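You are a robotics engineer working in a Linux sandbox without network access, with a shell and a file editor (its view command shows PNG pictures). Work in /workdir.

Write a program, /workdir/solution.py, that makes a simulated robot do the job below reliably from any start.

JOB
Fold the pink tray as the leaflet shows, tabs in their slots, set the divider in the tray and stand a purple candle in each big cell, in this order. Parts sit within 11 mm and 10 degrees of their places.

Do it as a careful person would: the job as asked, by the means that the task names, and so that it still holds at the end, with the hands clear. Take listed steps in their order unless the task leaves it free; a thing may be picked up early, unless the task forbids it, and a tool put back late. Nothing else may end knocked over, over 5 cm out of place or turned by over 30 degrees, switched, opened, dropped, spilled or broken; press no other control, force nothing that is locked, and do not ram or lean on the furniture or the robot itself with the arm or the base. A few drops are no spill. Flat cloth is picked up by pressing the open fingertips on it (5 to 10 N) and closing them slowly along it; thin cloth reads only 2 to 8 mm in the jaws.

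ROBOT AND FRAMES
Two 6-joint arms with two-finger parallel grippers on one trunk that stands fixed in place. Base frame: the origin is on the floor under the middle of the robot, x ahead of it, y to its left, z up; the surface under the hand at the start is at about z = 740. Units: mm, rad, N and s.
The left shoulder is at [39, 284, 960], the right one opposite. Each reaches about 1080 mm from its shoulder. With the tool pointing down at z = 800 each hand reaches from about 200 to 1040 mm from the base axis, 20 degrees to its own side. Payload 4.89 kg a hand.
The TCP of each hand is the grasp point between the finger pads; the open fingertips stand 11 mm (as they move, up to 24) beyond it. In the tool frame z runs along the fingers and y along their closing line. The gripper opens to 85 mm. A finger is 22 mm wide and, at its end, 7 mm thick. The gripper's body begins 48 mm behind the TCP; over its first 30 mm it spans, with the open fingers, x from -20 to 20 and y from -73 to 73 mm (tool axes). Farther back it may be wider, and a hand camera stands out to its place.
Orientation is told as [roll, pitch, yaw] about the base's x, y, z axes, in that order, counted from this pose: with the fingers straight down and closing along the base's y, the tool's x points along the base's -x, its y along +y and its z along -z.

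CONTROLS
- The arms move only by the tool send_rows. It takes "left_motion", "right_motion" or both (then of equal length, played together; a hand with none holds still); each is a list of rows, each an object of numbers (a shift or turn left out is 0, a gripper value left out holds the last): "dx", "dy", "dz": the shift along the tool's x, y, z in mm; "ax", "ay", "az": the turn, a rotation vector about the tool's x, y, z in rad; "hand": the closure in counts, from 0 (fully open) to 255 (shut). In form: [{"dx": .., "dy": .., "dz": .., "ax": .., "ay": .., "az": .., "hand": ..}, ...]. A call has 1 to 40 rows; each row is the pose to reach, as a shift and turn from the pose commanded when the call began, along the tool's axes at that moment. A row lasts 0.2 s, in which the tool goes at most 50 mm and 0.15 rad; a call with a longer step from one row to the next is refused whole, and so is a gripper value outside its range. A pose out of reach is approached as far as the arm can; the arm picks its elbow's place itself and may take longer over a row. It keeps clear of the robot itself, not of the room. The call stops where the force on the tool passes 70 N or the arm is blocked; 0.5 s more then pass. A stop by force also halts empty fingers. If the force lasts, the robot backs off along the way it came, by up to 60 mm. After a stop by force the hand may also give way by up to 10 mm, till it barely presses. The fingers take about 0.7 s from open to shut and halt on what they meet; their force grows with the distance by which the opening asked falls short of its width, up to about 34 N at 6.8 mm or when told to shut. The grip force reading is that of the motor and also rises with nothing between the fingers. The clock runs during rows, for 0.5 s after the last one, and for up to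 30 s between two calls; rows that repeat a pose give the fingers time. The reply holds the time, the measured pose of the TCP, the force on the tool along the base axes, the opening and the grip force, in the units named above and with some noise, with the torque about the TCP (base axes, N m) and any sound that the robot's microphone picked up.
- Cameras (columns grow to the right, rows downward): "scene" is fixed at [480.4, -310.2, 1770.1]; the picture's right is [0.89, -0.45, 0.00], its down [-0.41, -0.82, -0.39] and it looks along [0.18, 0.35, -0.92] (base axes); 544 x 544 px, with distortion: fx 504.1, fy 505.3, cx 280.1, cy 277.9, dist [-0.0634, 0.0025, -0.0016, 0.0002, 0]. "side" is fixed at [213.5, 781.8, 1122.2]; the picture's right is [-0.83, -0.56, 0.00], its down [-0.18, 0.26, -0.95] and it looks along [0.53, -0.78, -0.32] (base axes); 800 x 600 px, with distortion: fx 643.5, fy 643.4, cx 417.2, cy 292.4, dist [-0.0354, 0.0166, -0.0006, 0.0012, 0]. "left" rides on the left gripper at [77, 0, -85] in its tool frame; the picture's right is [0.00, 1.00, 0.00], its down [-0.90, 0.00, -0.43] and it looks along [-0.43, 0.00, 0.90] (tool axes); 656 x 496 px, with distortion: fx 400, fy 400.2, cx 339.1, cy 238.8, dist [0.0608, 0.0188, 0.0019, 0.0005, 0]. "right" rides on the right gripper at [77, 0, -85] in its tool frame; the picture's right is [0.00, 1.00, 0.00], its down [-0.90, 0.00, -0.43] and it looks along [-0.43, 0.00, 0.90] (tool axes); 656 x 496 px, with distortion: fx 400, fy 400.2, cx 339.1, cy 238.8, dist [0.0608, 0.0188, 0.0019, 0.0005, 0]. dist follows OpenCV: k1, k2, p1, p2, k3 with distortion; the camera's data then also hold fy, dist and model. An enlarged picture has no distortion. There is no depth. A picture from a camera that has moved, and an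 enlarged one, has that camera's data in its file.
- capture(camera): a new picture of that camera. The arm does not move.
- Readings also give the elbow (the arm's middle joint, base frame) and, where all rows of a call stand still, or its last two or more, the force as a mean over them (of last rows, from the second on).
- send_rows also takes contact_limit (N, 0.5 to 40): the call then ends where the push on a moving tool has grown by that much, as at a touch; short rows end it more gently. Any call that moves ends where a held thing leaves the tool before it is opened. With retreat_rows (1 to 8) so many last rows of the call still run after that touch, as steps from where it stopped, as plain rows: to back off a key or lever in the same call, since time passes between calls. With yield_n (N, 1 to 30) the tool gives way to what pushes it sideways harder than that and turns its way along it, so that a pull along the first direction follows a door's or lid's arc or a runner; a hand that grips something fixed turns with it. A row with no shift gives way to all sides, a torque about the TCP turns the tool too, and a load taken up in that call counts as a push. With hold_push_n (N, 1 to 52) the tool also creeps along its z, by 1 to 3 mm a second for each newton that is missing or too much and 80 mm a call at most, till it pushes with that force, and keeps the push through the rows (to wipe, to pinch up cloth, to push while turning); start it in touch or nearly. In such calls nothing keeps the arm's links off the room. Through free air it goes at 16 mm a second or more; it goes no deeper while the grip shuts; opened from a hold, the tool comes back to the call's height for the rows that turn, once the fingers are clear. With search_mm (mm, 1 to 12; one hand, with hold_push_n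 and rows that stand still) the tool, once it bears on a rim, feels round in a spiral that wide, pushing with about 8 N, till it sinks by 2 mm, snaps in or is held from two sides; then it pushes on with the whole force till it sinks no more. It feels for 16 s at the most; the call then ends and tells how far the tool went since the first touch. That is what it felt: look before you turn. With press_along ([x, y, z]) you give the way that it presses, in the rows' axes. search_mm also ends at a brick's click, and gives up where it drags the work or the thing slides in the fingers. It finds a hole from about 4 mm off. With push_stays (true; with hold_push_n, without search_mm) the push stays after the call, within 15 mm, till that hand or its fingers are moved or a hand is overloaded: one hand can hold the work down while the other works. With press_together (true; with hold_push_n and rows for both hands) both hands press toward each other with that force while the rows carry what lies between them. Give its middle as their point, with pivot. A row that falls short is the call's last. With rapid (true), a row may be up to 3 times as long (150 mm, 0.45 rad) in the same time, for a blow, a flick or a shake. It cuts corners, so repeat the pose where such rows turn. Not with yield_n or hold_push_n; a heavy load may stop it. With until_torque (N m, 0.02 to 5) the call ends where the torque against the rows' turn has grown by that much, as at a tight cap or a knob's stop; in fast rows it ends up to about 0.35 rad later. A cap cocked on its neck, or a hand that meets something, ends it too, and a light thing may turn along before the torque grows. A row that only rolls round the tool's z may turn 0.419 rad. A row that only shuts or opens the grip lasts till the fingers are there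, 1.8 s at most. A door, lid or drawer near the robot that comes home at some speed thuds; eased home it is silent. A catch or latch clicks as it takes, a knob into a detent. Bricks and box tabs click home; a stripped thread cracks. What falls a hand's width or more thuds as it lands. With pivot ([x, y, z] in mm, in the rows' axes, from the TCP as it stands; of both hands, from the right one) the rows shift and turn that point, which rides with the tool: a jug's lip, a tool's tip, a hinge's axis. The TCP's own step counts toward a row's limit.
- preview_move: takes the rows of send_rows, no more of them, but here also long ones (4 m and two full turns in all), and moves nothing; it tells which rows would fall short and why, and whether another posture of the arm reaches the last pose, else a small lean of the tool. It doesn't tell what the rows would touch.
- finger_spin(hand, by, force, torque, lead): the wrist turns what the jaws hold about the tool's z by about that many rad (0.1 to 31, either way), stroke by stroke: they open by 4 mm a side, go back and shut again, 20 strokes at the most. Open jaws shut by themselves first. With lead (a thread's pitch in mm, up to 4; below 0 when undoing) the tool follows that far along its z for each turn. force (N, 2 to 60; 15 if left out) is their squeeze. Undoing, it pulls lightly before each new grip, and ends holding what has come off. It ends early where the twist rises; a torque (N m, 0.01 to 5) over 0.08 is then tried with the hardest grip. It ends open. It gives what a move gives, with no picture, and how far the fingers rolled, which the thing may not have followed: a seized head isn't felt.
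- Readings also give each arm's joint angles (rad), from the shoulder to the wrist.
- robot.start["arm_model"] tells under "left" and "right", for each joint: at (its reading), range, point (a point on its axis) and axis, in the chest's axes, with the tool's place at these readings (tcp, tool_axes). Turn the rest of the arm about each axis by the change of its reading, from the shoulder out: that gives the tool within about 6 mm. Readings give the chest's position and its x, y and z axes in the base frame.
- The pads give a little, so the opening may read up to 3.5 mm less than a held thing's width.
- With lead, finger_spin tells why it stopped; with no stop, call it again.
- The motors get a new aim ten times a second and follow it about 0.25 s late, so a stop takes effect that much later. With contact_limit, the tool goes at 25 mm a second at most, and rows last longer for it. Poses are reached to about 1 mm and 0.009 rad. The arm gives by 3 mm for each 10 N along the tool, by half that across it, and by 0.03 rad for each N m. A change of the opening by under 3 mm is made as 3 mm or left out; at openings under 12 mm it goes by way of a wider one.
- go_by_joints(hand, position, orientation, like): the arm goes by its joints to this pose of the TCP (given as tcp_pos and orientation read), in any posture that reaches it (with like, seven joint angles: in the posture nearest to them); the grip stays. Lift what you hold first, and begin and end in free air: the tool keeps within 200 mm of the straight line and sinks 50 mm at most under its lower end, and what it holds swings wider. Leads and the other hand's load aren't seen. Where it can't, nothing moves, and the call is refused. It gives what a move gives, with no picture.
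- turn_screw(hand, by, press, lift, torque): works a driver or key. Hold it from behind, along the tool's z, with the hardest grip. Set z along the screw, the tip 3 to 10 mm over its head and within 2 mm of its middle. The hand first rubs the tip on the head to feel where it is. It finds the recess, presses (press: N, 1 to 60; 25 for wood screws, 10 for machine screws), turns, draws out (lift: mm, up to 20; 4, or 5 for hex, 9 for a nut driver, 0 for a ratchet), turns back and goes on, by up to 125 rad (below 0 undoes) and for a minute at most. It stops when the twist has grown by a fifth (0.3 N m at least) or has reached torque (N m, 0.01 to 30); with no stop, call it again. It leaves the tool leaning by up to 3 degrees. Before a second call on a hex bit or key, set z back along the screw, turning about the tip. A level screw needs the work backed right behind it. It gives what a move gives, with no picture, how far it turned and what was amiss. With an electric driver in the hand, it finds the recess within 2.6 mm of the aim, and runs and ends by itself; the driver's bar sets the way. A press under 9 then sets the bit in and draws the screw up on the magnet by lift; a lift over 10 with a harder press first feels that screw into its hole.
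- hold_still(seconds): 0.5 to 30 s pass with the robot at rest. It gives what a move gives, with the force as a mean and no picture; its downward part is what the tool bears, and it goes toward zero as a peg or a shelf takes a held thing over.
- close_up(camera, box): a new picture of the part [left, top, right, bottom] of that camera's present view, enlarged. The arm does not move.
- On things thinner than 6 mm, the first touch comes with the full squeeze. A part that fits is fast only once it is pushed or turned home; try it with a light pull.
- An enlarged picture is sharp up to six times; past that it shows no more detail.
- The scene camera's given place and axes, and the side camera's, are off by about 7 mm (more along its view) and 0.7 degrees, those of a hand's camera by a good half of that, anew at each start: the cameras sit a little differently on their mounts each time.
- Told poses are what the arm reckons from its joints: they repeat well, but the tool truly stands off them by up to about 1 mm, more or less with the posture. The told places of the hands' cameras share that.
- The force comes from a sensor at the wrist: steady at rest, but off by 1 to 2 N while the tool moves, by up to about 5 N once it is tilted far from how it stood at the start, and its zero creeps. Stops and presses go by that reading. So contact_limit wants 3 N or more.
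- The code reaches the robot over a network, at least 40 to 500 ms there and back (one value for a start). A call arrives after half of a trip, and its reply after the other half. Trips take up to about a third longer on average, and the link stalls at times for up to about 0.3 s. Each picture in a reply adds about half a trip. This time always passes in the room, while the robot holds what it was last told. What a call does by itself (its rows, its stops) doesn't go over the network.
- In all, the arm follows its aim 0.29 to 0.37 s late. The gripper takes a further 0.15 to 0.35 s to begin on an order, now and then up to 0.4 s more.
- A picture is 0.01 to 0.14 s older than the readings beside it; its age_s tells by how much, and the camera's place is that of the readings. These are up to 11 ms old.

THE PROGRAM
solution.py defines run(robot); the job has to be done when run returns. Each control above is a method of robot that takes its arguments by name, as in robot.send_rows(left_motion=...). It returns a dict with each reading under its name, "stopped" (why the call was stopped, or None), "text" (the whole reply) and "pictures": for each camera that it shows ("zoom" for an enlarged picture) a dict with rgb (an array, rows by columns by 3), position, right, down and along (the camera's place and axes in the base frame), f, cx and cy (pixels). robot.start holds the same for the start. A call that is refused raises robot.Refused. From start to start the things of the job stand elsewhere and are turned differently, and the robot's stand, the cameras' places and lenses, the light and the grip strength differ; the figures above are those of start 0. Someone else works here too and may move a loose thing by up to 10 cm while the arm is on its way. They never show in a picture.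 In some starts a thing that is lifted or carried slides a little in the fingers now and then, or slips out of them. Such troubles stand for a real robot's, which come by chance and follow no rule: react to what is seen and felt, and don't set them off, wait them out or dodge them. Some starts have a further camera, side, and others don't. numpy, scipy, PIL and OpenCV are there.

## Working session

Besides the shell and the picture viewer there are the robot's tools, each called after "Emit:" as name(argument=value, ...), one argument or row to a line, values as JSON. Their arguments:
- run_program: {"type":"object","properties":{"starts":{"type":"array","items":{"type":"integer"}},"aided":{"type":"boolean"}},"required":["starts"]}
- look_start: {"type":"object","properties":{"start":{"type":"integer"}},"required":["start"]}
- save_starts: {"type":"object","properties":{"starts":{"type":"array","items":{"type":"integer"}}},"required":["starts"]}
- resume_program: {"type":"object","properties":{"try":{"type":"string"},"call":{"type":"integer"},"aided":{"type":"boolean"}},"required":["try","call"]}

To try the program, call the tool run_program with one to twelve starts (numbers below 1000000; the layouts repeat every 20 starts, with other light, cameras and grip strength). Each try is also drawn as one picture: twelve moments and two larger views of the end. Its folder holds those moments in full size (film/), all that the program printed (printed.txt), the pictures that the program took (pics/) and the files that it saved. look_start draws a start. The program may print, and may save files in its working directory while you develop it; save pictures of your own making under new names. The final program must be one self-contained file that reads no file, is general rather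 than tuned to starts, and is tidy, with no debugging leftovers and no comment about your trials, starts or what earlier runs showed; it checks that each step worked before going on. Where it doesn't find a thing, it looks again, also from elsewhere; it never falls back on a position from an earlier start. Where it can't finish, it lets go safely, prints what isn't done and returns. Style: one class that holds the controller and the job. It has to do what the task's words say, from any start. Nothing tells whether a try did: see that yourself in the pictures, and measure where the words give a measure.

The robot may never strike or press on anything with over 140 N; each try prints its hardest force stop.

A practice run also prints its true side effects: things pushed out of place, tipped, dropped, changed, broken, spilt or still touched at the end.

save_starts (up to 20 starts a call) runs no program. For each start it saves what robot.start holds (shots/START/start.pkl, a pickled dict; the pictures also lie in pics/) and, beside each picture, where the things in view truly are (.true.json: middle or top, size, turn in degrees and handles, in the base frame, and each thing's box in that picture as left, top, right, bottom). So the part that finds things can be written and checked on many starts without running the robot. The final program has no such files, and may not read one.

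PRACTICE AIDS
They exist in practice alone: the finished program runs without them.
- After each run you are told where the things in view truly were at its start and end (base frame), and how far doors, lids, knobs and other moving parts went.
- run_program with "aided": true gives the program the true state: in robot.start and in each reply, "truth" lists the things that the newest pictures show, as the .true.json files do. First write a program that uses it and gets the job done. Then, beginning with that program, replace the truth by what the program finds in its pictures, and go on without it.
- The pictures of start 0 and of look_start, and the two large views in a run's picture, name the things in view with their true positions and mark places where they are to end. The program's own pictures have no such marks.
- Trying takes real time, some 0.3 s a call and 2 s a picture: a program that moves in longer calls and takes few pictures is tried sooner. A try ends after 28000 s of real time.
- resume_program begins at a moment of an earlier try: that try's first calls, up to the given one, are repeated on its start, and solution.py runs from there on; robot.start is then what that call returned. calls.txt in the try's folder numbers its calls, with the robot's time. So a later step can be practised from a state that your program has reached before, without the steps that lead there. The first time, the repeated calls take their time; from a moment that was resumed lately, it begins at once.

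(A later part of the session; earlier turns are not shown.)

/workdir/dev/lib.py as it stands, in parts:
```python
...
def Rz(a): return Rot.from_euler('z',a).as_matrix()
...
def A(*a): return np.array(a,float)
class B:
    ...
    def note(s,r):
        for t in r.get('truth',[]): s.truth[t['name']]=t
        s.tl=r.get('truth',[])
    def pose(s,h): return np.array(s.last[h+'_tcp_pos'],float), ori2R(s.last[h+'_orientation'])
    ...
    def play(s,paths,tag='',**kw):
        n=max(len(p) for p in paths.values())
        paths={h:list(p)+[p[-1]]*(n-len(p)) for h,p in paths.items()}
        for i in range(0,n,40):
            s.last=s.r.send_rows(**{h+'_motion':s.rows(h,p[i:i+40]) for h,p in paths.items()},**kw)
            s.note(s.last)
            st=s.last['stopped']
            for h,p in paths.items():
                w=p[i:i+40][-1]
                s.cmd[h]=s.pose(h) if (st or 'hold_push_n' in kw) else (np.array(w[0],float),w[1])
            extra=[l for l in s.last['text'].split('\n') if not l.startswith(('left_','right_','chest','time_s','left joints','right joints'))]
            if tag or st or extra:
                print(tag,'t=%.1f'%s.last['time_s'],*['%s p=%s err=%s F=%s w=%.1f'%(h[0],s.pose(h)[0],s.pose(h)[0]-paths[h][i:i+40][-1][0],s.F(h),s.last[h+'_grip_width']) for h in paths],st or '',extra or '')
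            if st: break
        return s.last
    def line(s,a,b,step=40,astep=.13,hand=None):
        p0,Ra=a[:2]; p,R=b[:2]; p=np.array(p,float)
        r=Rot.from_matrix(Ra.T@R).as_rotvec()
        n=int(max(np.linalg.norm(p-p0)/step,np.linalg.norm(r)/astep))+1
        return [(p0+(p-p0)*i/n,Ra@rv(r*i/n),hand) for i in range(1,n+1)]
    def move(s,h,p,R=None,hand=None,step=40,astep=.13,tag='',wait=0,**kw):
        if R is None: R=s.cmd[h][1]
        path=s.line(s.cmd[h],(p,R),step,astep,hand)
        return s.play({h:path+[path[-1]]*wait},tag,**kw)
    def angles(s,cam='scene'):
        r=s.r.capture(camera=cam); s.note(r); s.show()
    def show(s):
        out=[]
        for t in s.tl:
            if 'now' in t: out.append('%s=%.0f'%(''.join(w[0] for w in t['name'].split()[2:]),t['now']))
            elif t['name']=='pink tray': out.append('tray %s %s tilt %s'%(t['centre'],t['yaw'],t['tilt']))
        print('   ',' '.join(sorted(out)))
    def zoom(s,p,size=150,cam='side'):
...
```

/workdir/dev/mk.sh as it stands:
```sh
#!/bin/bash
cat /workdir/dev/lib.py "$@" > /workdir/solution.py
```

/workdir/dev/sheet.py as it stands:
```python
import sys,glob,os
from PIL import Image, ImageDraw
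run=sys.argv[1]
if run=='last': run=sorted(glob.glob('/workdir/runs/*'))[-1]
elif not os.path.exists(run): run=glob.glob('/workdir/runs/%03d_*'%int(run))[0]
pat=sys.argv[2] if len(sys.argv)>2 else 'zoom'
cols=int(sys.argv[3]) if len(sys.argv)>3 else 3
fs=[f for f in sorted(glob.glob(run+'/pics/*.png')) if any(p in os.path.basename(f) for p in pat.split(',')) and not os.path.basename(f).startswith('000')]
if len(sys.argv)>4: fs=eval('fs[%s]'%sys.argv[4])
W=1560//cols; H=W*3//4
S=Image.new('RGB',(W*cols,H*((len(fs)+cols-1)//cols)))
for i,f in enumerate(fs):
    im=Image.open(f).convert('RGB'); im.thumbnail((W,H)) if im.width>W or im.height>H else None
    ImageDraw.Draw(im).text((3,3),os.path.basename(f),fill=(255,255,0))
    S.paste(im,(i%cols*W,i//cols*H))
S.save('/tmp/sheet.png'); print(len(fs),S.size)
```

Emit:
run_program(
  starts=[17],
  aided=true,
)

```text
start 17: the program ran to its end; ended at 40 s after 27 calls; force stops 0; side effects: none; picture: runs/003_start17/film.png
truly, at the start (base frame, mm): pink tray middle [698.0, 60.0, 741.0], turned -23.0 degrees; card divider middle [614.0, -168.0, 762.0], turned 96.0 degrees; blossom candle middle [653.0, -342.0, 759.0], turned -6.0 degrees; blossom candle middle [756.0, -136.0, 773.0], turned 170.0 degrees; blossom candle middle [801.0, -261.0, 773.0], turned 42.0 degrees; pink tray left wall top middle [574.0, 114.0, 741.0], turned to -0.0 degrees (shut 90.0, open 0.0); pink tray left back ear middle [630.0, 174.0, 741.0], turned to 0.0 degrees (shut 90.0, open 0.0); pink tray left inner wall middle [551.0, 124.0, 741.0], turned to -0.0 degrees (shut 90.0, open 0.0); pink tray left outer wall middle [598.0, 103.0, 741.0], turned to 0.0 degrees (shut 90.0, open 0.0); pink tray left front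 ear middle [568.0, 31.0, 741.0], turned to -0.0 degrees (shut 90.0, open 0.0); pink tray back wall middle [730.0, 133.0, 741.0], turned to -0.0 degrees (shut 90.0, open 0.0); pink tray front wall middle [666.0, -13.0, 741.0], turned to -0.0 degrees (shut 90.0, open 0.0); candle board middle [715.0, -213.0, 746.0], turned -94.0 degrees; pink tray right back ear middle [828.0, 89.0, 741.0], turned to -0.0 degrees (shut 90.0, open 0.0); pink tray right outer wall middle [798.0, 16.0, 741.0], turned to 0.0 degrees (shut 90.0, open 0.0); pink tray right front ear middle [766.0, -54.0, 741.0], turned to -0.0 degrees (shut 90.0, open 0.0)
truly, at the end (base frame, mm): pink tray middle [698.0, 60.0, 741.0], turned -23.0 degrees; card divider middle [614.0, -168.0, 762.0], turned 96.0 degrees; blossom candle middle [653.0, -342.0, 759.0], turned -6.0 degrees; blossom candle middle [756.0, -136.0, 773.0], turned 170.0 degrees; blossom candle middle [801.0, -261.0, 773.0], turned 42.0 degrees; pink tray back wall middle [730.0, 133.0, 741.0], turned to 0.0 degrees (shut 90.0, open 0.0); pink tray front wall middle [666.0, -13.0, 741.0], turned to 0.0 degrees (shut 90.0, open 0.0); pink tray left outer wall middle [598.0, 103.0, 741.0], turned to 0.0 degrees (shut 90.0, open 0.0); pink tray right outer wall middle [798.0, 16.0, 741.0], turned to 0.0 degrees (shut 90.0, open 0.0); pink tray left back ear middle [630.0, 174.0, 741.0], turned to 0.0 degrees (shut 90.0, open 0.0); pink tray right back ear middle [828.0, 89.0, 741.0], turned to 0.0 degrees (shut 90.0, open 0.0); pink tray left front ear middle [568.0, 31.0, 741.0], turned to 0.0 degrees (shut 90.0, open 0.0); pink tray right front ear middle [766.0, -54.0, 741.0], turned to 0.0 degrees (shut 90.0, open 0.0); pink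 tray left wall top middle [574.0, 114.0, 741.0], turned to -0.0 degrees (shut 90.0, open 0.0); pink tray right wall top middle [822.0, 6.0, 741.0], turned to -0.0 degrees (shut 90.0, open 0.0); pink tray left inner wall middle [551.0, 124.0, 741.0], turned to -0.0 degrees (shut 90.0, open 0.0)
truly, parts that move: pink tray left wall top turns from 90 (shut) to 0 (open) degrees: -0 at the start, -0 to -0 on the way, -0 at the end; pink tray left back ear turns from 90 (shut) to 0 (open) degrees: 0 at the start, 0 to 0 on the way, 0 at the end; pink tray left inner wall turns from 90 (shut) to 0 (open) degrees: -0 at the start, -0 to -0 on the way, -0 at the end; pink tray left outer wall turns from 90 (shut) to 0 (open) degrees: 0 at the start, 0 to 0 on the way, 0 at the end; pink tray left front ear turns from 90 (shut) to 0 (open) degrees: -0 at the start, -0 to -0 on the way, 0 at the end; pink tray back wall turns from 90 (shut) to 0 (open) degrees: -0 at the start, -0 to -0 on the way, 0 at the end; pink tray front wall turns from 90 (shut) to 0 (open) degrees: -0 at the start, -0 to -0 on the way, 0 at the end; pink tray right back ear turns from 90 (shut) to 0 (open) degrees: -0 at the start, -0 to -0 on the way, 0 at the end
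opped in row 10 (left hand): the force on the tool changed by as much as was asked; the commanded pose now lies on the row's line, as far along as the tool got ["stopped in row 10 (left hand): the force on the tool changed by as much as was asked; the commanded pose now lies on the row's line, as far along as the tool got"]
[764.3, 216.2, 758.1] [-0.4, -0.2, 0.4]
touch 128 t=23.8 l p=[764.2 215.9 762.2] err=[-0.2 -0.6 22.2] F=[-0.4 -0.3  1.3] w=42.3 stopped in row 8 (left hand): the force on the tool changed by as much as was asked; the commanded pose now lies on the row's line, as far along as the tool got ["stopped in row 8 (left hand): the force on the tool changed by as much as was asked; the commanded pose now lies on the row's line, as far along as the tool got"]
[764.1, 216.0, 762.2] [0.1, -0.1, 0.7]
touch 192 t=28.4 l p=[764.3 217.  764.3] err=[-0.1  0.5 24.3] F=[-1.2 -0.2  1.1] w=21.2 stopped in row 6 (left hand): the force on the tool changed by as much as was asked; the commanded pose now lies on the row's line, as far along as the tool got ["stopped in row 6 (left hand): the force on the tool changed by as much as was asked; the commanded pose now lies on the row's line, as far along as the tool got"]
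[764.3, 217.0, 764.3] [-0.8, -0.1, 0.5]
touch 255 t=33.3 l p=[764.5 216.9 764. ] err=[ 0.1  0.4 24. ] F=[-0.4 -1.1  0.3] w=0.0 stopped in row 7 (left hand): the force on the tool changed by as much as was asked; the commanded pose now lies on the row's line, as far along as the tool got ["stopped in row 7 (left hand): the force on the tool changed by as much as was asked; the commanded pose now lies on the row's line, as far along as the tool got"]
[764.4, 216.9, 764.0] [-0.2, -0.9, 0.0]
up t=35.3 l p=[764.1 216.4 771.6] err=[-0.3 -0.1 -0.4] F=[-0.2  0.3  0. ] w=0.0  
over t=37.0 l p=[698.   59.9 771.9] err=[ 0.  -0.1 -0.1] F=[-0.2 -0.2  0.3] w=0.0  
touch card t=38.7 l p=[697.9  59.5 766.1] err=[-0.1 -0.5 26.1] F=[-0.8  0.1  0.6] w=0.0 stopped in row 6 (left hand): the force on the tool changed by as much as was asked; the commanded pose now lies on the row's line, as far along as the tool got ["stopped in row 6 (left hand): the force on the tool changed by as much as was asked; the commanded pose now lies on the row's line, as far along as the tool got"]
    bw=0 fw=0 lbe=0 lfe=0 low=0 lwt=-0 rbe=0 rfe=0 riw=-0 row=0 rwt=-0 tray [698.0, 60.0, 741.0] -23.0 tilt 0
over t=40.0 l p=[697.7  60.8 840. ] err=[-0.3  0.8  0. ] F=[-0.6  0.  -0.5] w=0.0
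```

```bash
cd /workdir; cut -c1-110 runs/003_start17/printed.txt | head -12; ls runs/003_start17/pics; python3 dev/sheet.py last left,zoom 2
```

```text
look t=1.9 l p=[729.   46.7 960.7] err=[ 0.2 -0.2  0.4] F=[-1.5  0.3 -0.3] w=85.3  
look t=3.7 l p=[618.3  94.4 830.8] err=[-0.   0.6  0.5] F=[-1.1  0.1 -1. ] w=85.3  
look t=5.8 l p=[765.2  31.8 830.4] err=[-55.7  23.9   0.1] F=[-1.2  0.  -0.6] w=85.3  ['left hand out of reach
touch 0 t=13.2 l p=[709.2 240.6 751.1] err=[-55.2  24.1  11.1] F=[-0.2 -0.5  1.1] w=85.3 stopped in row 14 (le
[709.2, 240.6, 751.2] [-0.2, -0.2, 0.4]
touch 64 t=18.8 l p=[764.3 216.2 758.1] err=[-0.1 -0.3 18.1] F=[-0.4 -0.1  0.8] w=64.4 stopped in row 10 (left
[764.3, 216.2, 758.1] [-0.4, -0.2, 0.4]
touch 128 t=23.8 l p=[764.2 215.9 762.2] err=[-0.2 -0.6 22.2] F=[-0.4 -0.3  1.3] w=42.3 stopped in row 8 (left
[764.1, 216.0, 762.2] [0.1, -0.1, 0.7]
touch 192 t=28.4 l p=[764.3 217.  764.3] err=[-0.1  0.5 24.3] F=[-1.2 -0.2  1.1] w=21.2 stopped in row 6 (left
[764.3, 217.0, 764.3] [-0.8, -0.1, 0.5]
touch 255 t=33.3 l p=[764.5 216.9 764. ] err=[ 0.1  0.4 24. ] F=[-0.4 -1.1  0.3] w=0.0 stopped in row 7 (left 
000_left.json
000_left.png
000_right.json
000_right.png
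000_scene.json
000_scene.png
000_side.json
000_side.png
002_left.json
002_left.png
004_left.json
004_left.png
007_left.json
007_left.png
032_zoom.json
032_zoom.png
4 (1560, 1170)
```

View /tmp/sheet.png

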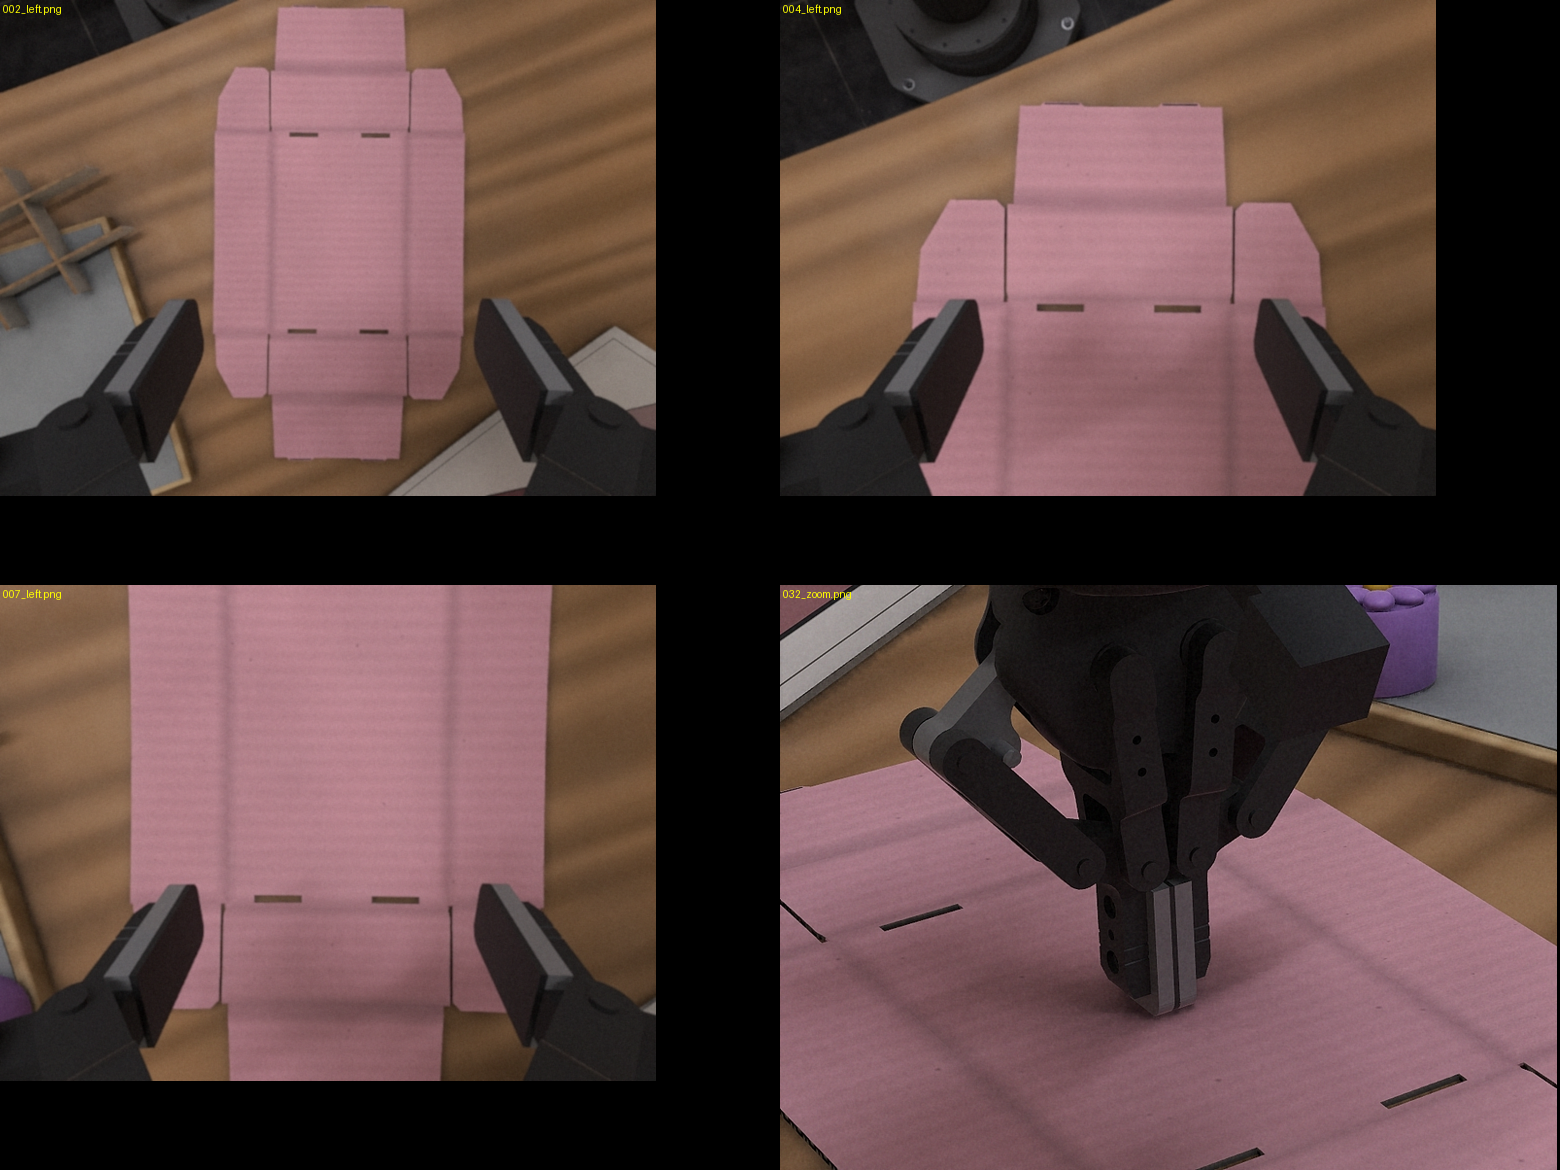

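```bash
cd /workdir; cat > dev/vis.py <<'E'
import numpy as np, cv2, json, glob
from PIL import Image
def load(f):
    c=json.load(open(f.replace('.png','.json')))
    for k in ('position','right','down','along','dist'):
        if k in c: c[k]=np.array(c[k],float)
    c['rgb']=np.array(Image.open(f).convert('RGB')); return c
def project(c,P):
    d=np.asarray(P,float)-c['position']; z=d@c['along']; x=d@c['right']/z; y=d@c['down']/z
    if 'dist' in c:
        k1,k2,p1,p2,k3=c['dist']; r2=x*x+y*y; g=1+k1*r2+k2*r2**2+k3*r2**3
        x,y=x*g+2*p1*x*y+p2*(r2+2*x*x),y*g+p1*(r2+2*y*y)+2*p2*x*y
    return np.stack([c['cx']+c['f']*x,c['cy']+c.get('fy',c['f'])*y],-1)
def ortho(c,cen,yaw,z,hw,hh,res):
    u,v=np.meshgrid(np.arange(-hw,hw+1e-6,res),np.arange(hh,-hh-1e-6,-res))
    P=np.stack([cen[0]+u*np.cos(yaw)-v*np.sin(yaw),cen[1]+u*np.sin(yaw)+v*np.cos(yaw),u*0+z],-1)
    q=project(c,P).astype(np.float32)
    return cv2.remap(c['rgb'],q[...,0],q[...,1],cv2.INTER_CUBIC)
E
python3 - <<'E'
import sys; sys.path.insert(0,'dev')
from vis import *
c=load('runs/003_start17/pics/002_left.png')
im=ortho(c,(698,60),np.radians(-23.5),742,200,120,.25)
for u in range(-200,201,10):
    x=int((u+200)*4); cv2.line(im,(x,0),(x,12 if u%50 else 25),(255,255,255),1);cv2.line(im,(x,470),(x,490),(255,255,255),1)
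for v in range(-120,121,10):
    y=int((120-v)*4); cv2.line(im,(790,y),(810,y),(255,255,255),1)
Image.fromarray(im).save('/tmp/a.png')
E
```

```text
(no output)
```

View /tmp/a.png

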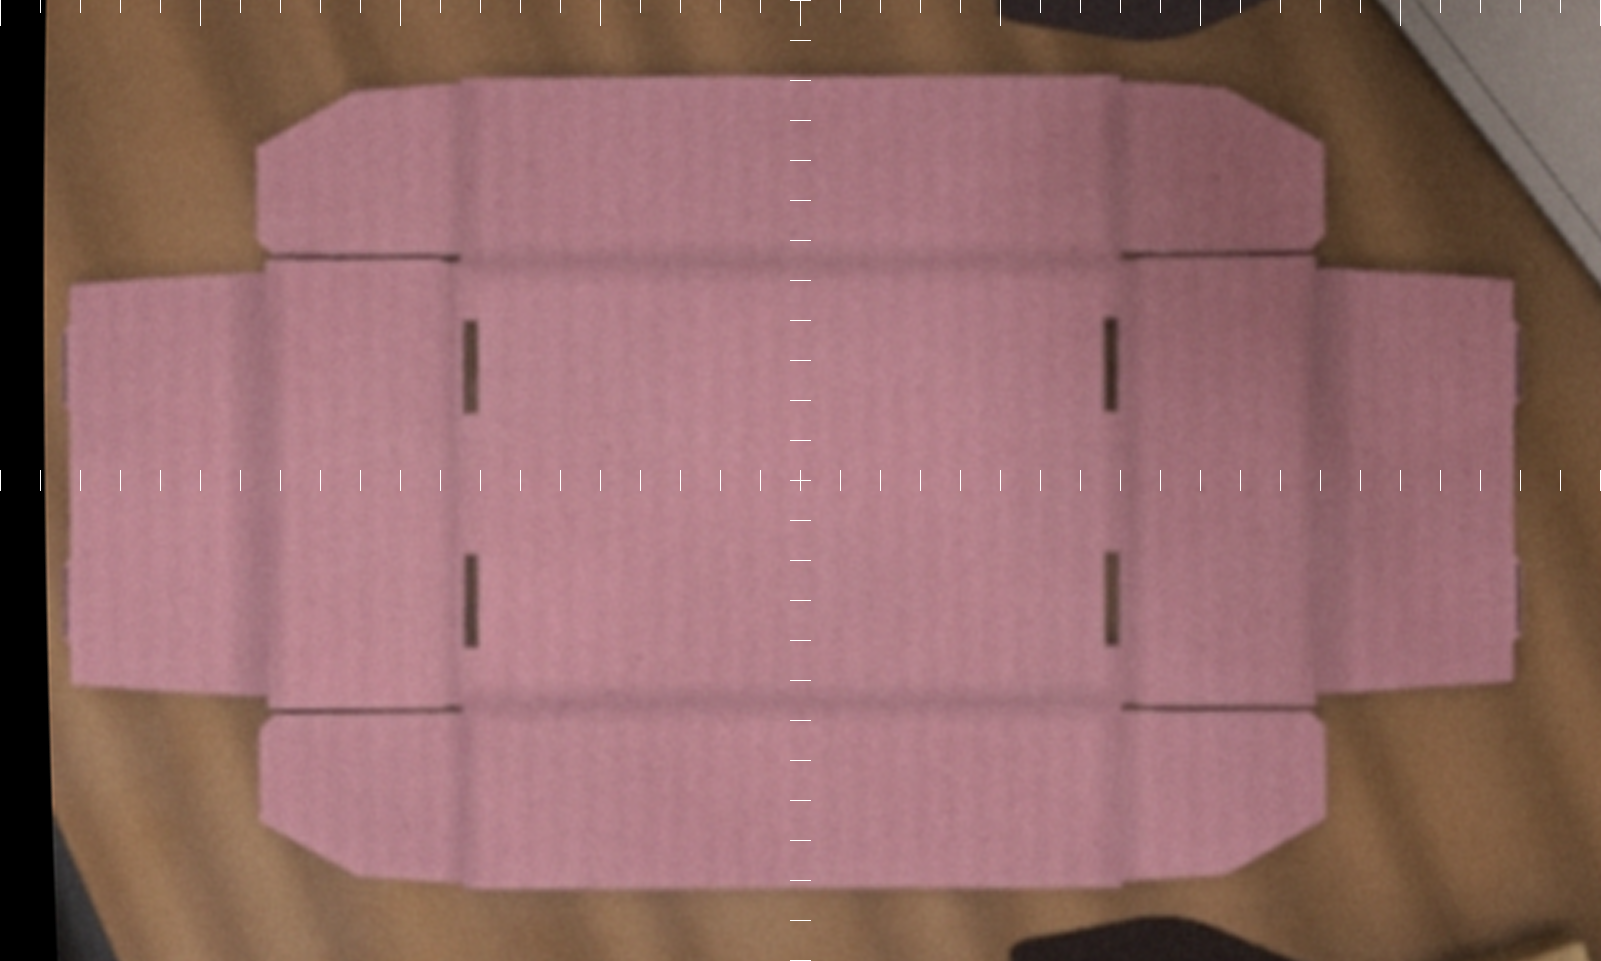

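```bash
cd /workdir; python3 - <<'E'
import re
s=open('dev/lib.py').read()
s=s.replace("extra=[l for l in s.last['text'].split('\\n') if not l.startswith(('left_','right_','chest','time_s','left joints','right joints'))]","extra=[l[:150] for l in s.last['text'].split('\\n') if not l.startswith(('left_','right_','chest','time_s','left joints','right joints','stopped'))]")
s=s.replace("st or '',extra or '')","(st or '')[:70],extra or '')")
s+='''
def toolR(zdir,xdir):
    z=np.array(zdir,float); z/=np.linalg.norm(z); x=np.array(xdir,float); x=x-z*(x@z); x/=np.linalg.norm(x)
    return np.stack([x,np.cross(z,x),z],1)
POSES=np.load('/workdir/dev/traypose.npy')
def tray_frame(b):
    t=b.truth['pink tray']; i=np.argmin(np.linalg.norm(POSES[:,:2]-t['centre'][:2],axis=1))
    if np.linalg.norm(POSES[i,:2]-t['centre'][:2])<1: return A(*POSES[i,:2],740),POSES[i,2]
    return A(*t['centre'][:2],740),t['yaw']*D
'''
open('dev/lib.py','w').write(s)
E
cat > dev/e2.py <<'E'
def run(robot):
    b=B(robot)
    c,yaw=tray_frame(b)
    if np.cos(yaw)<0: yaw+=np.pi
    T=Rz(yaw); W=lambda u,v,z:c+T@A(u,v,z)
    # holder
    Rh=T@toolR([0,np.sin(30*D),-np.cos(30*D)],[-1,0,0]); tip=lambda p,R:p-R[:,2]*24
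    b.move('left',W(0,200,150),T@toolR([0,0,-1],[0,1,0]),hand=255)
    b.move('right',tip(W(0,-25,100),Rh),Rh,hand=255,tag='holder')
    b.move('right',tip(W(0,-25,14),Rh),Rh)
    b.move('right',tip(W(0,-25,-5),Rh),Rh,step=2,contact_limit=6,tag='touch')
    p=b.cmd['right'][0]; b.move('right',p-A(0,0,3),tag='press')
    Rf=T@toolR([0,0,-1],[0,1,0])
    b.move('left',tip(W(0,122,10),Rf),Rf)
    b.move('left',tip(W(0,122,-5),Rf),Rf,step=2,contact_limit=4,tag='table')
    z0=b.pose('left')[0][2]-24-740+0.3
    b.move('left',tip(W(0,122,z0),Rf),Rf,tag='hover')
    b.move('left',tip(W(0,105,z0),Rf),Rf,step=1,contact_limit=4,tag='edge')
    v0=(T.T@(b.pose('left')[0]-c))[1]; print('v0',v0,z0)
    def arc(th,inter): return (tip(W(0,v0-46.6*(1-np.cos(th*D))-inter,z0+46.6*np.sin(th*D)),Rf),Rf)
    b.play({'left':[arc(0,1)]*2},'pre')
    for a0,a1 in ((0,10),(10,25),(25,45)):
        b.play({'left':[arc(a,1) for a in np.linspace(a0,a1,5)[1:]]+[arc(a1,1)]*2},'arc %d'%a1); b.zoom(W(0,70,40),100)
    for v in (80,67,55,45,35):
        b.move('left',tip(W(0,v,28),Rf),step=5,wait=2,tag='v %d'%v); b.zoom(W(0,70,40),100)
        b.move('left',tip(W(0,125,28),Rf),step=15,wait=2); b.angles('side')
    r=robot.hold_still(seconds=10); b.note(r); b.show()
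    r=robot.hold_still(seconds=30); b.angles('side')
E
dev/mk.sh dev/e2.py
```

```text
(no output)
```

Emit:
run_program(
  starts=[17],
  aided=true,
)

```text
start 17: the program ran to its end; ended at 101 s after 39 calls; force stops 0; side effects: market tray is still touched; picture: runs/004_start17/film.png
truly, at the start (base frame, mm): pink tray middle [698.0, 60.0, 741.0], turned -23.0 degrees; card divider middle [614.0, -168.0, 762.0], turned 96.0 degrees; blossom candle middle [653.0, -342.0, 759.0], turned -6.0 degrees; blossom candle middle [756.0, -136.0, 773.0], turned 170.0 degrees; blossom candle middle [801.0, -261.0, 773.0], turned 42.0 degrees; pink tray left wall top middle [574.0, 114.0, 741.0], turned to -0.0 degrees (shut 90.0, open 0.0); pink tray left back ear middle [630.0, 174.0, 741.0], turned to 0.0 degrees (shut 90.0, open 0.0); pink tray left inner wall middle [551.0, 124.0, 741.0], turned to -0.0 degrees (shut 90.0, open 0.0); pink tray left outer wall middle [598.0, 103.0, 741.0], turned to 0.0 degrees (shut 90.0, open 0.0); pink tray left front ear middle [568.0, 31.0, 741.0], turned to -0.0 degrees (shut 90.0, open 0.0); pink tray back wall middle [730.0, 133.0, 741.0], turned to -0.0 degrees (shut 90.0, open 0.0); pink tray front wall middle [666.0, -13.0, 741.0], turned to -0.0 degrees (shut 90.0, open 0.0); candle board middle [715.0, -213.0, 746.0], turned -94.0 degrees; pink tray right back ear middle [828.0, 89.0, 741.0], turned to -0.0 degrees (shut 90.0, open 0.0); pink tray right outer wall middle [798.0, 16.0, 741.0], turned to 0.0 degrees (shut 90.0, open 0.0); pink tray right front ear middle [766.0, -54.0, 741.0], turned to -0.0 degrees (shut 90.0, open 0.0)
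truly, at the end (base frame, mm): pink tray middle [695.0, 51.0, 741.0], turned -24.0 degrees; card divider middle [614.0, -168.0, 762.0], turned 96.0 degrees; blossom candle middle [653.0, -342.0, 759.0], turned -6.0 degrees; blossom candle middle [756.0, -136.0, 773.0], turned 170.0 degrees; blossom candle middle [801.0, -261.0, 773.0], turned 42.0 degrees; pink tray front wall middle [663.0, -22.0, 741.0], turned to 0.0 degrees (shut 90.0, open 0.0); pink tray back wall middle [727.0, 124.0, 741.0], turned to 0.1 degrees (shut 90.0, open 0.0); pink tray left outer wall middle [594.0, 95.0, 741.0], turned to 0.0 degrees (shut 90.0, open 0.0); pink tray right outer wall middle [795.0, 7.0, 741.0], turned to 0.0 degrees (shut 90.0, open 0.0); pink tray left front ear middle [565.0, 23.0, 741.0], turned to 0.0 degrees (shut 90.0, open 0.0); pink tray right front ear middle [762.0, -64.0, 741.0], turned to 0.0 degrees (shut 90.0, open 0.0); pink tray left back ear middle [627.0, 165.0, 741.0], turned to 0.0 degrees (shut 90.0, open 0.0); pink tray right back ear middle [824.0, 79.0, 741.0], turned to 0.0 degrees (shut 90.0, open 0.0); pink tray left wall top middle [571.0, 105.0, 741.0], turned to -0.0 degrees (shut 90.0, open 0.0); pink tray right wall top middle [818.0, -4.0, 741.0], turned to -0.0 degrees (shut 90.0, open 0.0); pink tray left inner wall middle [547.0, 115.0, 741.0], turned to -0.0 degrees (shut 90.0, open 0.0)
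truly, parts that move: pink tray left wall top turns from 90 (shut) to 0 (open) degrees: -0 at the start, -0 to -0 on the way, -0 at the end; pink tray left back ear turns from 90 (shut) to 0 (open) degrees: 0 at the start, 0 to 0 on the way, 0 at the end; pink tray left inner wall turns from 90 (shut) to 0 (open) degrees: -0 at the start, -0 to -0 on the way, -0 at the end; pink tray left outer wall turns from 90 (shut) to 0 (open) degrees: 0 at the start, 0 to 0 on the way, 0 at the end; pink tray left front ear turns from 90 (shut) to 0 (open) degrees: -0 at the start, -0 to -0 on the way, 0 at the end; pink tray back wall turns from 90 (shut) to 0 (open) degrees: -0 at the start, -0 to 0.2 on the way, 0.1 at the end; pink tray front wall turns from 90 (shut) to 0 (open) degrees: -0 at the start, -0 to -0 on the way, 0 at the end; pink tray right back ear turns from 90 (shut) to 0 (open) degrees: -0 at the start, -0 to -0 on the way, 0 at the end
 764.5] err=[0.4 0.4 0. ] F=[0.3 1.2 0. ] w=0.0  
v0 105.49228313024685 0.5000000000000455
pre t=22.2 l p=[739.8 155.3 764.8] err=[ 0.2 -0.5  0.3] F=[-0.1  0.2  0.3] w=0.0  
arc 10 t=24.1 l p=[739.4 155.2 772.5] err=[ 0.1  0.1 -0.1] F=[-0.1 -0.7 -0.2] w=0.0  
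    bw=0 fw=0 lbe=0 lfe=0 liw=-0 low=0 lwt=-0 rbe=0 rfe=0 row=0 rwt=-0 tray [694.0, 51.0, 741.0] -24.0 tilt 0
arc 25 t=26.2 l p=[738.3 151.8 784.2] err=[0.5 0.  0. ] F=[-0.3 -0.9  0.1] w=0.0  
    bw=0 fw=0 lbe=0 lfe=0 liw=-0 low=0 lwt=-0 rbe=0 rfe=0 row=0 rwt=-0 tray [694.0, 51.0, 741.0] -24.0 tilt 0
arc 45 t=28.2 l p=[734.4 142.8 797.4] err=[ 0.2 -0.5 -0.1] F=[-0.6  0.  -0.3] w=0.0  
    bw=0 fw=0 lbe=0 lfe=0 liw=-0 low=0 lwt=-0 rbe=0 rfe=0 row=0 rwt=-0 tray [694.0, 51.0, 741.0] -24.0 tilt 0
v 80 t=30.1 l p=[730.3 133.2 791.7] err=[ 0.5 -0.1 -0.3] F=[ 0.1 -0.1 -0.2] w=0.0  
    bw=0 fw=0 lbe=0 lfe=0 liw=-0 low=0 lwt=-0 rbe=0 rfe=0 row=0 rwt=-0 tray [694.0, 51.0, 741.0] -24.0 tilt 0
    bw=0 fw=0 lbe=0 lfe=0 liw=-0 low=0 lwt=-0 rbe=0 rfe=0 row=0 rwt=-0 tray [694.0, 51.0, 741.0] -24.0 tilt 0
v 67 t=35.8 l p=[725.2 121.  792. ] err=[ 0.5 -0.4  0. ] F=[ 0.3  0.6 -0.4] w=0.0  
    bw=0 fw=0 lbe=0 lfe=0 liw=-0 low=0 lwt=-0 rbe=0 rfe=0 row=0 rwt=-0 tray [695.0, 51.0, 741.0] -24.0 tilt 0
    bw=0 fw=0 lbe=0 lfe=0 liw=-0 low=0 lwt=-0 rbe=0 rfe=0 row=0 rwt=-0 tray [694.0, 51.0, 741.0] -24.0 tilt 0
v 55 t=42.1 l p=[720.5 110.6 791.8] err=[ 0.6  0.2 -0.2] F=[-0.4  0.6  0. ] w=0.0  
    bw=0 fw=0 lbe=0 lfe=0 liw=-0 low=0 lwt=-0 rbe=0 rfe=0 row=0 rwt=-0 tray [695.0, 51.0, 741.0] -24.0 tilt 0
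    bw=0 fw=0 lbe=0 lfe=0 liw=-0 low=0 lwt=-0 rbe=0 rfe=0 row=0 rwt=-0 tray [695.0, 51.0, 741.0] -24.0 tilt 0
v 45 t=49.0 l p=[716.4 101.1 791.9] err=[ 0.5 -0.1 -0.1] F=[ 0.  -0.7  0.5] w=0.0  
    bw=0 fw=0 lbe=0 lfe=0 liw=-0 low=0 lwt=-0 rbe=0 rfe=0 row=0 rwt=-0 tray [695.0, 51.0, 741.0] -24.0 tilt 0
    bw=0 fw=0 lbe=0 lfe=0 liw=-0 low=0 lwt=-0 rbe=0 rfe=0 row=0 rwt=-0 tray [695.0, 51.0, 741.0] -24.0 tilt 0
v 35 t=56.5 l p=[712.4  91.7 791.7] err=[ 0.4 -0.3 -0.3] F=[ 0.1  0.4 -0.2] w=0.0  
    bw=0 fw=0 lbe=0 lfe=0 liw=-0 low=0 lwt=-0 rbe=0 rfe=0 row=0 rwt=-0 tray [695.0, 51.0, 741.0] -24.0 tilt 0
    bw=0 fw=0 lbe=0 lfe=0 liw=-0 low=0 lwt=-0 rbe=0 rfe=0 row=0 rwt=-0 tray [694.0, 51.0, 741.0] -24.0 tilt 0
    bw=0 fw=0 lbe=0 lfe=-0 liw=-0 low=0 lwt=-0 rbe=0 rfe=0 row=0 rwt=-0 tray [695.0, 51.0, 741.0] -24.0 tilt 0
    bw=0 fw=0 lbe=0 lfe=0 liw=-0 low=0 lwt=-0 rbe=0 rfe=0 row=0 rwt=-0 tray [695.0, 51.0, 741.0] -24.0 tilt 0
```

```bash
cd /workdir; head -9 runs/004_start17/printed.txt|cut -c1-200; python3 dev/sheet.py last zoom 2 :2
```

```text
holder t=7.3 r p=[683.7  25.7 861.1] err=[ 0.3 -0.2  0.3] F=[-1.5  0.3  0.3] w=0.0  
touch t=11.1 r p=[683.8  26.2 764.8] err=[0.4 0.3 9. ] F=[-2.1  1.   2.5] w=0.0 stopped in row 9 (right hand): the force on the tool changed by as muc 
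press t=12.1 r p=[683.8  26.2 764.3] err=[0.  0.  2.5] F=[-3.   0.5  6.9] w=0.0  
table t=15.7 l p=[745.8 172.9 764.2] err=[-0.7  1.1  5.2] F=[-0.7  0.1  1. ] w=0.0 stopped in row 8 (left hand): the force on the tool changed by as much 
hover t=16.7 l p=[747.2 171.6 764.1] err=[ 0.7 -0.2 -0.4] F=[ 0.4 -0.1  0.1] w=0.0  
edge t=21.0 l p=[740.2 156.6 764.5] err=[0.4 0.4 0. ] F=[0.3 1.2 0. ] w=0.0  
v0 105.49228313024685 0.5000000000000455
pre t=22.2 l p=[739.8 155.3 764.8] err=[ 0.2 -0.5  0.3] F=[-0.1  0.2  0.3] w=0.0  
arc 10 t=24.1 l p=[739.4 155.2 772.5] err=[ 0.1  0.1 -0.1] F=[-0.1 -0.7 -0.2] w=0.0  
2 (1560, 585)
```

View /tmp/sheet.png

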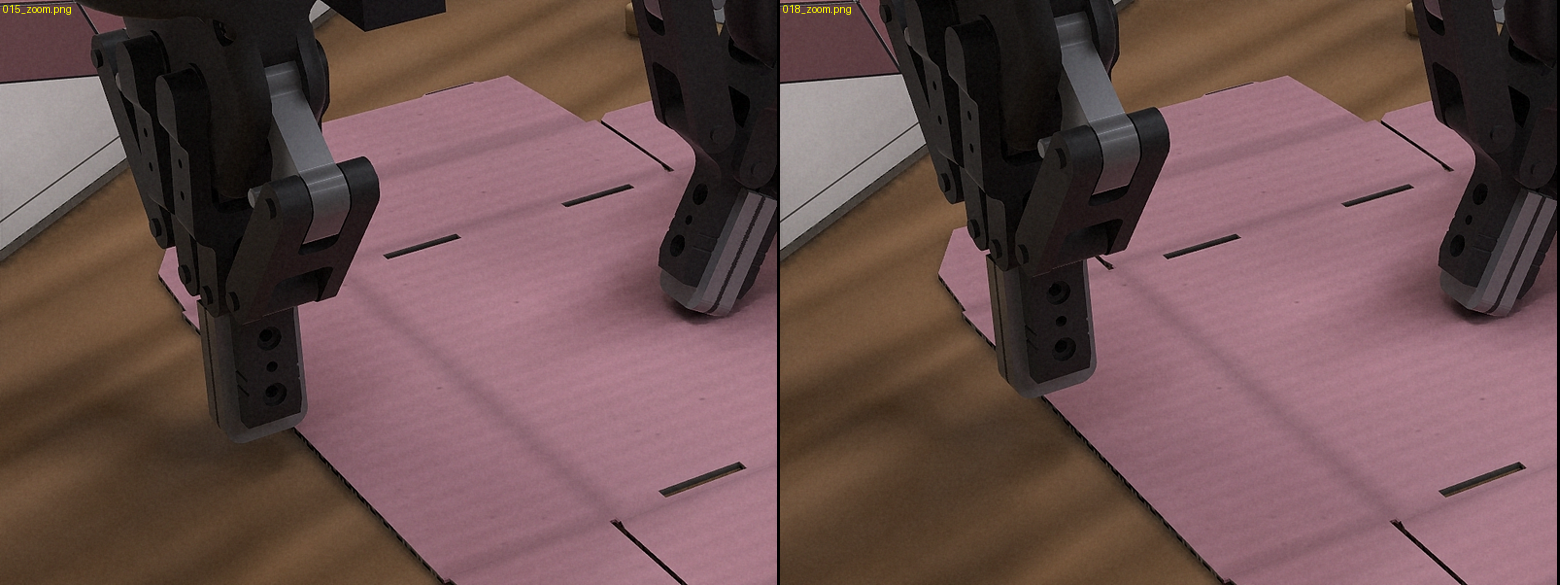

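```bash
cd /workdir; python3 - <<'E'
s=open('dev/e2.py').read()
s=s.replace("p=b.cmd['right'][0]; b.move('right',p-A(0,0,3),tag='press')","""p=b.cmd['right'][0]; b.move('right',p-A(0,0,4),tag='press',wait=2); b.move('right',p-A(0,0,8),tag='press',wait=2)""")
s=s.replace("b.zoom(W(0,70,40),100)\n        b.move('left',tip(W(0,125","b.angles('side')\n        b.move('left',tip(W(0,125")
open('dev/e2.py','w').write(s)
s=open('dev/lib.py').read()
s=s.replace("print('   ',' '.join(sorted(out)))","print('   ',' '.join(o for o in sorted(out) if not o.endswith(('=0','=-0'))))")
open('dev/lib.py','w').write(s)
E
dev/mk.sh dev/e2.py
```

```text
(no output)
```

Emit:
run_program(
  starts=[17],
  aided=true,
)

```text
start 17: the program ran to its end; ended at 102 s after 40 calls; force stops 0; side effects: market tray is still touched; picture: runs/005_start17/film.png
truly, at the start (base frame, mm): pink tray middle [698.0, 60.0, 741.0], turned -23.0 degrees; card divider middle [614.0, -168.0, 762.0], turned 96.0 degrees; blossom candle middle [653.0, -342.0, 759.0], turned -6.0 degrees; blossom candle middle [756.0, -136.0, 773.0], turned 170.0 degrees; blossom candle middle [801.0, -261.0, 773.0], turned 42.0 degrees; pink tray left wall top middle [574.0, 114.0, 741.0], turned to -0.0 degrees (shut 90.0, open 0.0); pink tray left back ear middle [630.0, 174.0, 741.0], turned to 0.0 degrees (shut 90.0, open 0.0); pink tray left inner wall middle [551.0, 124.0, 741.0], turned to -0.0 degrees (shut 90.0, open 0.0); pink tray left outer wall middle [598.0, 103.0, 741.0], turned to 0.0 degrees (shut 90.0, open 0.0); pink tray left front ear middle [568.0, 31.0, 741.0], turned to -0.0 degrees (shut 90.0, open 0.0); pink tray back wall middle [730.0, 133.0, 741.0], turned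 to -0.0 degrees (shut 90.0, open 0.0); pink tray front wall middle [666.0, -13.0, 741.0], turned to -0.0 degrees (shut 90.0, open 0.0); candle board middle [715.0, -213.0, 746.0], turned -94.0 degrees; pink tray right back ear middle [828.0, 89.0, 741.0], turned to -0.0 degrees (shut 90.0, open 0.0); pink tray right outer wall middle [798.0, 16.0, 741.0], turned to 0.0 degrees (shut 90.0, open 0.0); pink tray right front ear middle [766.0, -54.0, 741.0], turned to -0.0 degrees (shut 90.0, open 0.0)
truly, at the end (base frame, mm): pink tray middle [698.0, 58.0, 741.0], turned -23.0 degrees; card divider middle [614.0, -168.0, 762.0], turned 96.0 degrees; blossom candle middle [653.0, -342.0, 759.0], turned -6.0 degrees; blossom candle middle [756.0, -136.0, 773.0], turned 170.0 degrees; blossom candle middle [801.0, -261.0, 773.0], turned 42.0 degrees; pink tray front wall middle [666.0, -15.0, 741.0], turned to 0.0 degrees (shut 90.0, open 0.0); pink tray back wall middle [729.0, 131.0, 741.0], turned to 0.0 degrees (shut 90.0, open 0.0); pink tray left outer wall middle [597.0, 102.0, 741.0], turned to 0.0 degrees (shut 90.0, open 0.0); pink tray right outer wall middle [798.0, 15.0, 741.0], turned to 0.0 degrees (shut 90.0, open 0.0); pink tray left front ear middle [568.0, 29.0, 741.0], turned to 0.0 degrees (shut 90.0, open 0.0); pink tray right front ear middle [766.0, -56.0, 741.0], turned to 0.0 degrees (shut 90.0, open 0.0); pink tray right back ear middle [828.0, 87.0, 741.0], turned to 0.0 degrees (shut 90.0, open 0.0); pink tray left back ear middle [630.0, 173.0, 741.0], turned to 0.0 degrees (shut 90.0, open 0.0); pink tray left wall top middle [574.0, 112.0, 741.0], turned to -0.0 degrees (shut 90.0, open 0.0); pink tray right wall top middle [822.0, 5.0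, 741.0], turned to -0.0 degrees (shut 90.0, open 0.0); pink tray left inner wall middle [550.0, 122.0, 741.0], turned to -0.0 degrees (shut 90.0, open 0.0)
truly, parts that move: pink tray left wall top turns from 90 (shut) to 0 (open) degrees: -0 at the start, -0 to -0 on the way, -0 at the end; pink tray left back ear turns from 90 (shut) to 0 (open) degrees: 0 at the start, 0 to 0 on the way, 0 at the end; pink tray left inner wall turns from 90 (shut) to 0 (open) degrees: -0 at the start, -0 to -0 on the way, -0 at the end; pink tray left outer wall turns from 90 (shut) to 0 (open) degrees: 0 at the start, 0 to 0 on the way, 0 at the end; pink tray left front ear turns from 90 (shut) to 0 (open) degrees: -0 at the start, -0 to -0 on the way, 0 at the end; pink tray back wall turns from 90 (shut) to 0 (open) degrees: -0 at the start, -0 to -0 on the way, 0 at the end; pink tray front wall turns from 90 (shut) to 0 (open) degrees: -0 at the start, -0 to 0.1 on the way, 0 at the end; pink tray right back ear turns from 90 (shut) to 0 (open) degrees: -0 at the start, -0 to -0 on the way, 0 at the end
holder t=7.3 r p=[683.7  25.7 861.1] err=[ 0.3 -0.2  0.3] F=[-1.5  0.3  0.3] w=0.0  
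touch t=11.1 r p=[683.8  26.2 764.8] err=[0.4 0.3 9. ] F=[-2.1  1.   2.5] w=0.0 stopped in row 9 (right hand): the force on the tool changed by as muc 
press t=12.5 r p=[683.7  26.2 764.1] err=[-0.1  0.   3.3] F=[-3.2  0.8  9. ] w=0.0  
press t=13.8 r p=[683.9  26.2 763.4] err=[0.1 0.  6.6] F=[-4.6 -0.1 16.4] w=0.0  
table t=17.7 l p=[745.6 172.9 764. ] err=[-0.9  1.1  5. ] F=[ 0.2 -0.2  0.2] w=0.0 stopped in row 8 (left hand): the force on the tool changed by as much 
hover t=18.6 l p=[747.  171.3 764.2] err=[ 0.5 -0.5 -0.1] F=[-0.1 -0.3  0. ] w=0.0  
edge t=21.8 l p=[743.5 163.3 764. ] err=[ 3.7  7.1 -0.3] F=[-0.6 -0.1  0. ] w=0.0 stopped in row 13 (left hand): the force on the tool changed by as muc 
v0 112.95188217447209 0.3
pre t=23.0 l p=[743.  163.1 764.1] err=[ 0.5  0.5 -0.2] F=[-0.3 -0.2 -0.1] w=0.0  
arc 10 t=24.9 l p=[742.4 161.7 772.3] err=[ 0.1 -0.3 -0.1] F=[ 0.  -0.5 -0.6] w=0.0  
    tray [697.0, 58.0, 741.0] -23.0 tilt 0
arc 25 t=27.0 l p=[740.9 159.2 783.9] err=[ 0.1  0.6 -0.1] F=[-0.2 -0.2 -0.2] w=0.0  
    tray [697.0, 58.0, 741.0] -23.0 tilt 0
arc 45 t=29.0 l p=[737.1 150.5 797.5] err=[-0.   0.4  0.2] F=[ 0.4 -0.1 -0.1] w=0.0  
    tray [697.0, 58.0, 741.0] -23.0 tilt 0
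v 80 t=31.3 l p=[729.4 133.4 791.8] err=[-0.4  0.1 -0.2] F=[ 0.5  0.  -0.1] w=0.0  
    tray [697.0, 58.0, 741.0] -23.0 tilt 0
    tray [697.0, 58.0, 741.0] -23.0 tilt 0
v 67 t=37.0 l p=[724.7 121.6 792.3] err=[0.  0.2 0.3] F=[0.3 0.1 0.3] w=0.0  
    tray [697.0, 58.0, 741.0] -23.0 tilt 0
    tray [697.0, 58.0, 741.0] -23.0 tilt 0
v 55 t=43.3 l p=[719.7 110.3 792.3] err=[-0.2 -0.1  0.3] F=[-0.1  0.4 -0.5] w=0.0  
    tray [698.0, 58.0, 741.0] -23.0 tilt 0
    tray [698.0, 58.0, 741.0] -23.0 tilt 0
v 45 t=50.2 l p=[715.6 101.5 792.5] err=[-0.3  0.3  0.5] F=[-0.2 -0.3  0.8] w=0.0  
    tray [698.0, 58.0, 741.0] -23.0 tilt 0
    tray [698.0, 58.0, 741.0] -23.0 tilt 0
v 35 t=57.8 l p=[711.5  92.6 792.2] err=[-0.5  0.6  0.2] F=[-0.6 -0.1  0.2] w=0.0  
    tray [698.0, 58.0, 741.0] -23.0 tilt 0
    tray [698.0, 58.0, 741.0] -23.0 tilt 0
    tray [698.0, 58.0, 741.0] -23.0 tilt 0
    tray [698.0, 58.0, 741.0] -23.0 tilt 0
```

```bash
cd /workdir; head -16 $(ls -d runs/*|tail -1)/printed.txt|cut -c1-200
```

```text
holder t=7.3 r p=[683.7  25.7 861.1] err=[ 0.3 -0.2  0.3] F=[-1.5  0.3  0.3] w=0.0  
touch t=11.1 r p=[683.8  26.2 764.8] err=[0.4 0.3 9. ] F=[-2.1  1.   2.5] w=0.0 stopped in row 9 (right hand): the force on the tool changed by as muc 
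press t=12.5 r p=[683.7  26.2 764.1] err=[-0.1  0.   3.3] F=[-3.2  0.8  9. ] w=0.0  
press t=13.8 r p=[683.9  26.2 763.4] err=[0.1 0.  6.6] F=[-4.6 -0.1 16.4] w=0.0  
table t=17.7 l p=[745.6 172.9 764. ] err=[-0.9  1.1  5. ] F=[ 0.2 -0.2  0.2] w=0.0 stopped in row 8 (left hand): the force on the tool changed by as much 
hover t=18.6 l p=[747.  171.3 764.2] err=[ 0.5 -0.5 -0.1] F=[-0.1 -0.3  0. ] w=0.0  
edge t=21.8 l p=[743.5 163.3 764. ] err=[ 3.7  7.1 -0.3] F=[-0.6 -0.1  0. ] w=0.0 stopped in row 13 (left hand): the force on the tool changed by as muc 
v0 112.95188217447209 0.3
pre t=23.0 l p=[743.  163.1 764.1] err=[ 0.5  0.5 -0.2] F=[-0.3 -0.2 -0.1] w=0.0  
arc 10 t=24.9 l p=[742.4 161.7 772.3] err=[ 0.1 -0.3 -0.1] F=[ 0.  -0.5 -0.6] w=0.0  
    tray [697.0, 58.0, 741.0] -23.0 tilt 0
arc 25 t=27.0 l p=[740.9 159.2 783.9] err=[ 0.1  0.6 -0.1] F=[-0.2 -0.2 -0.2] w=0.0  
    tray [697.0, 58.0, 741.0] -23.0 tilt 0
arc 45 t=29.0 l p=[737.1 150.5 797.5] err=[-0.   0.4  0.2] F=[ 0.4 -0.1 -0.1] w=0.0  
    tray [697.0, 58.0, 741.0] -23.0 tilt 0
v 80 t=31.3 l p=[729.4 133.4 791.8] err=[-0.4  0.1 -0.2] F=[ 0.5  0.  -0.1] w=0.0  
```

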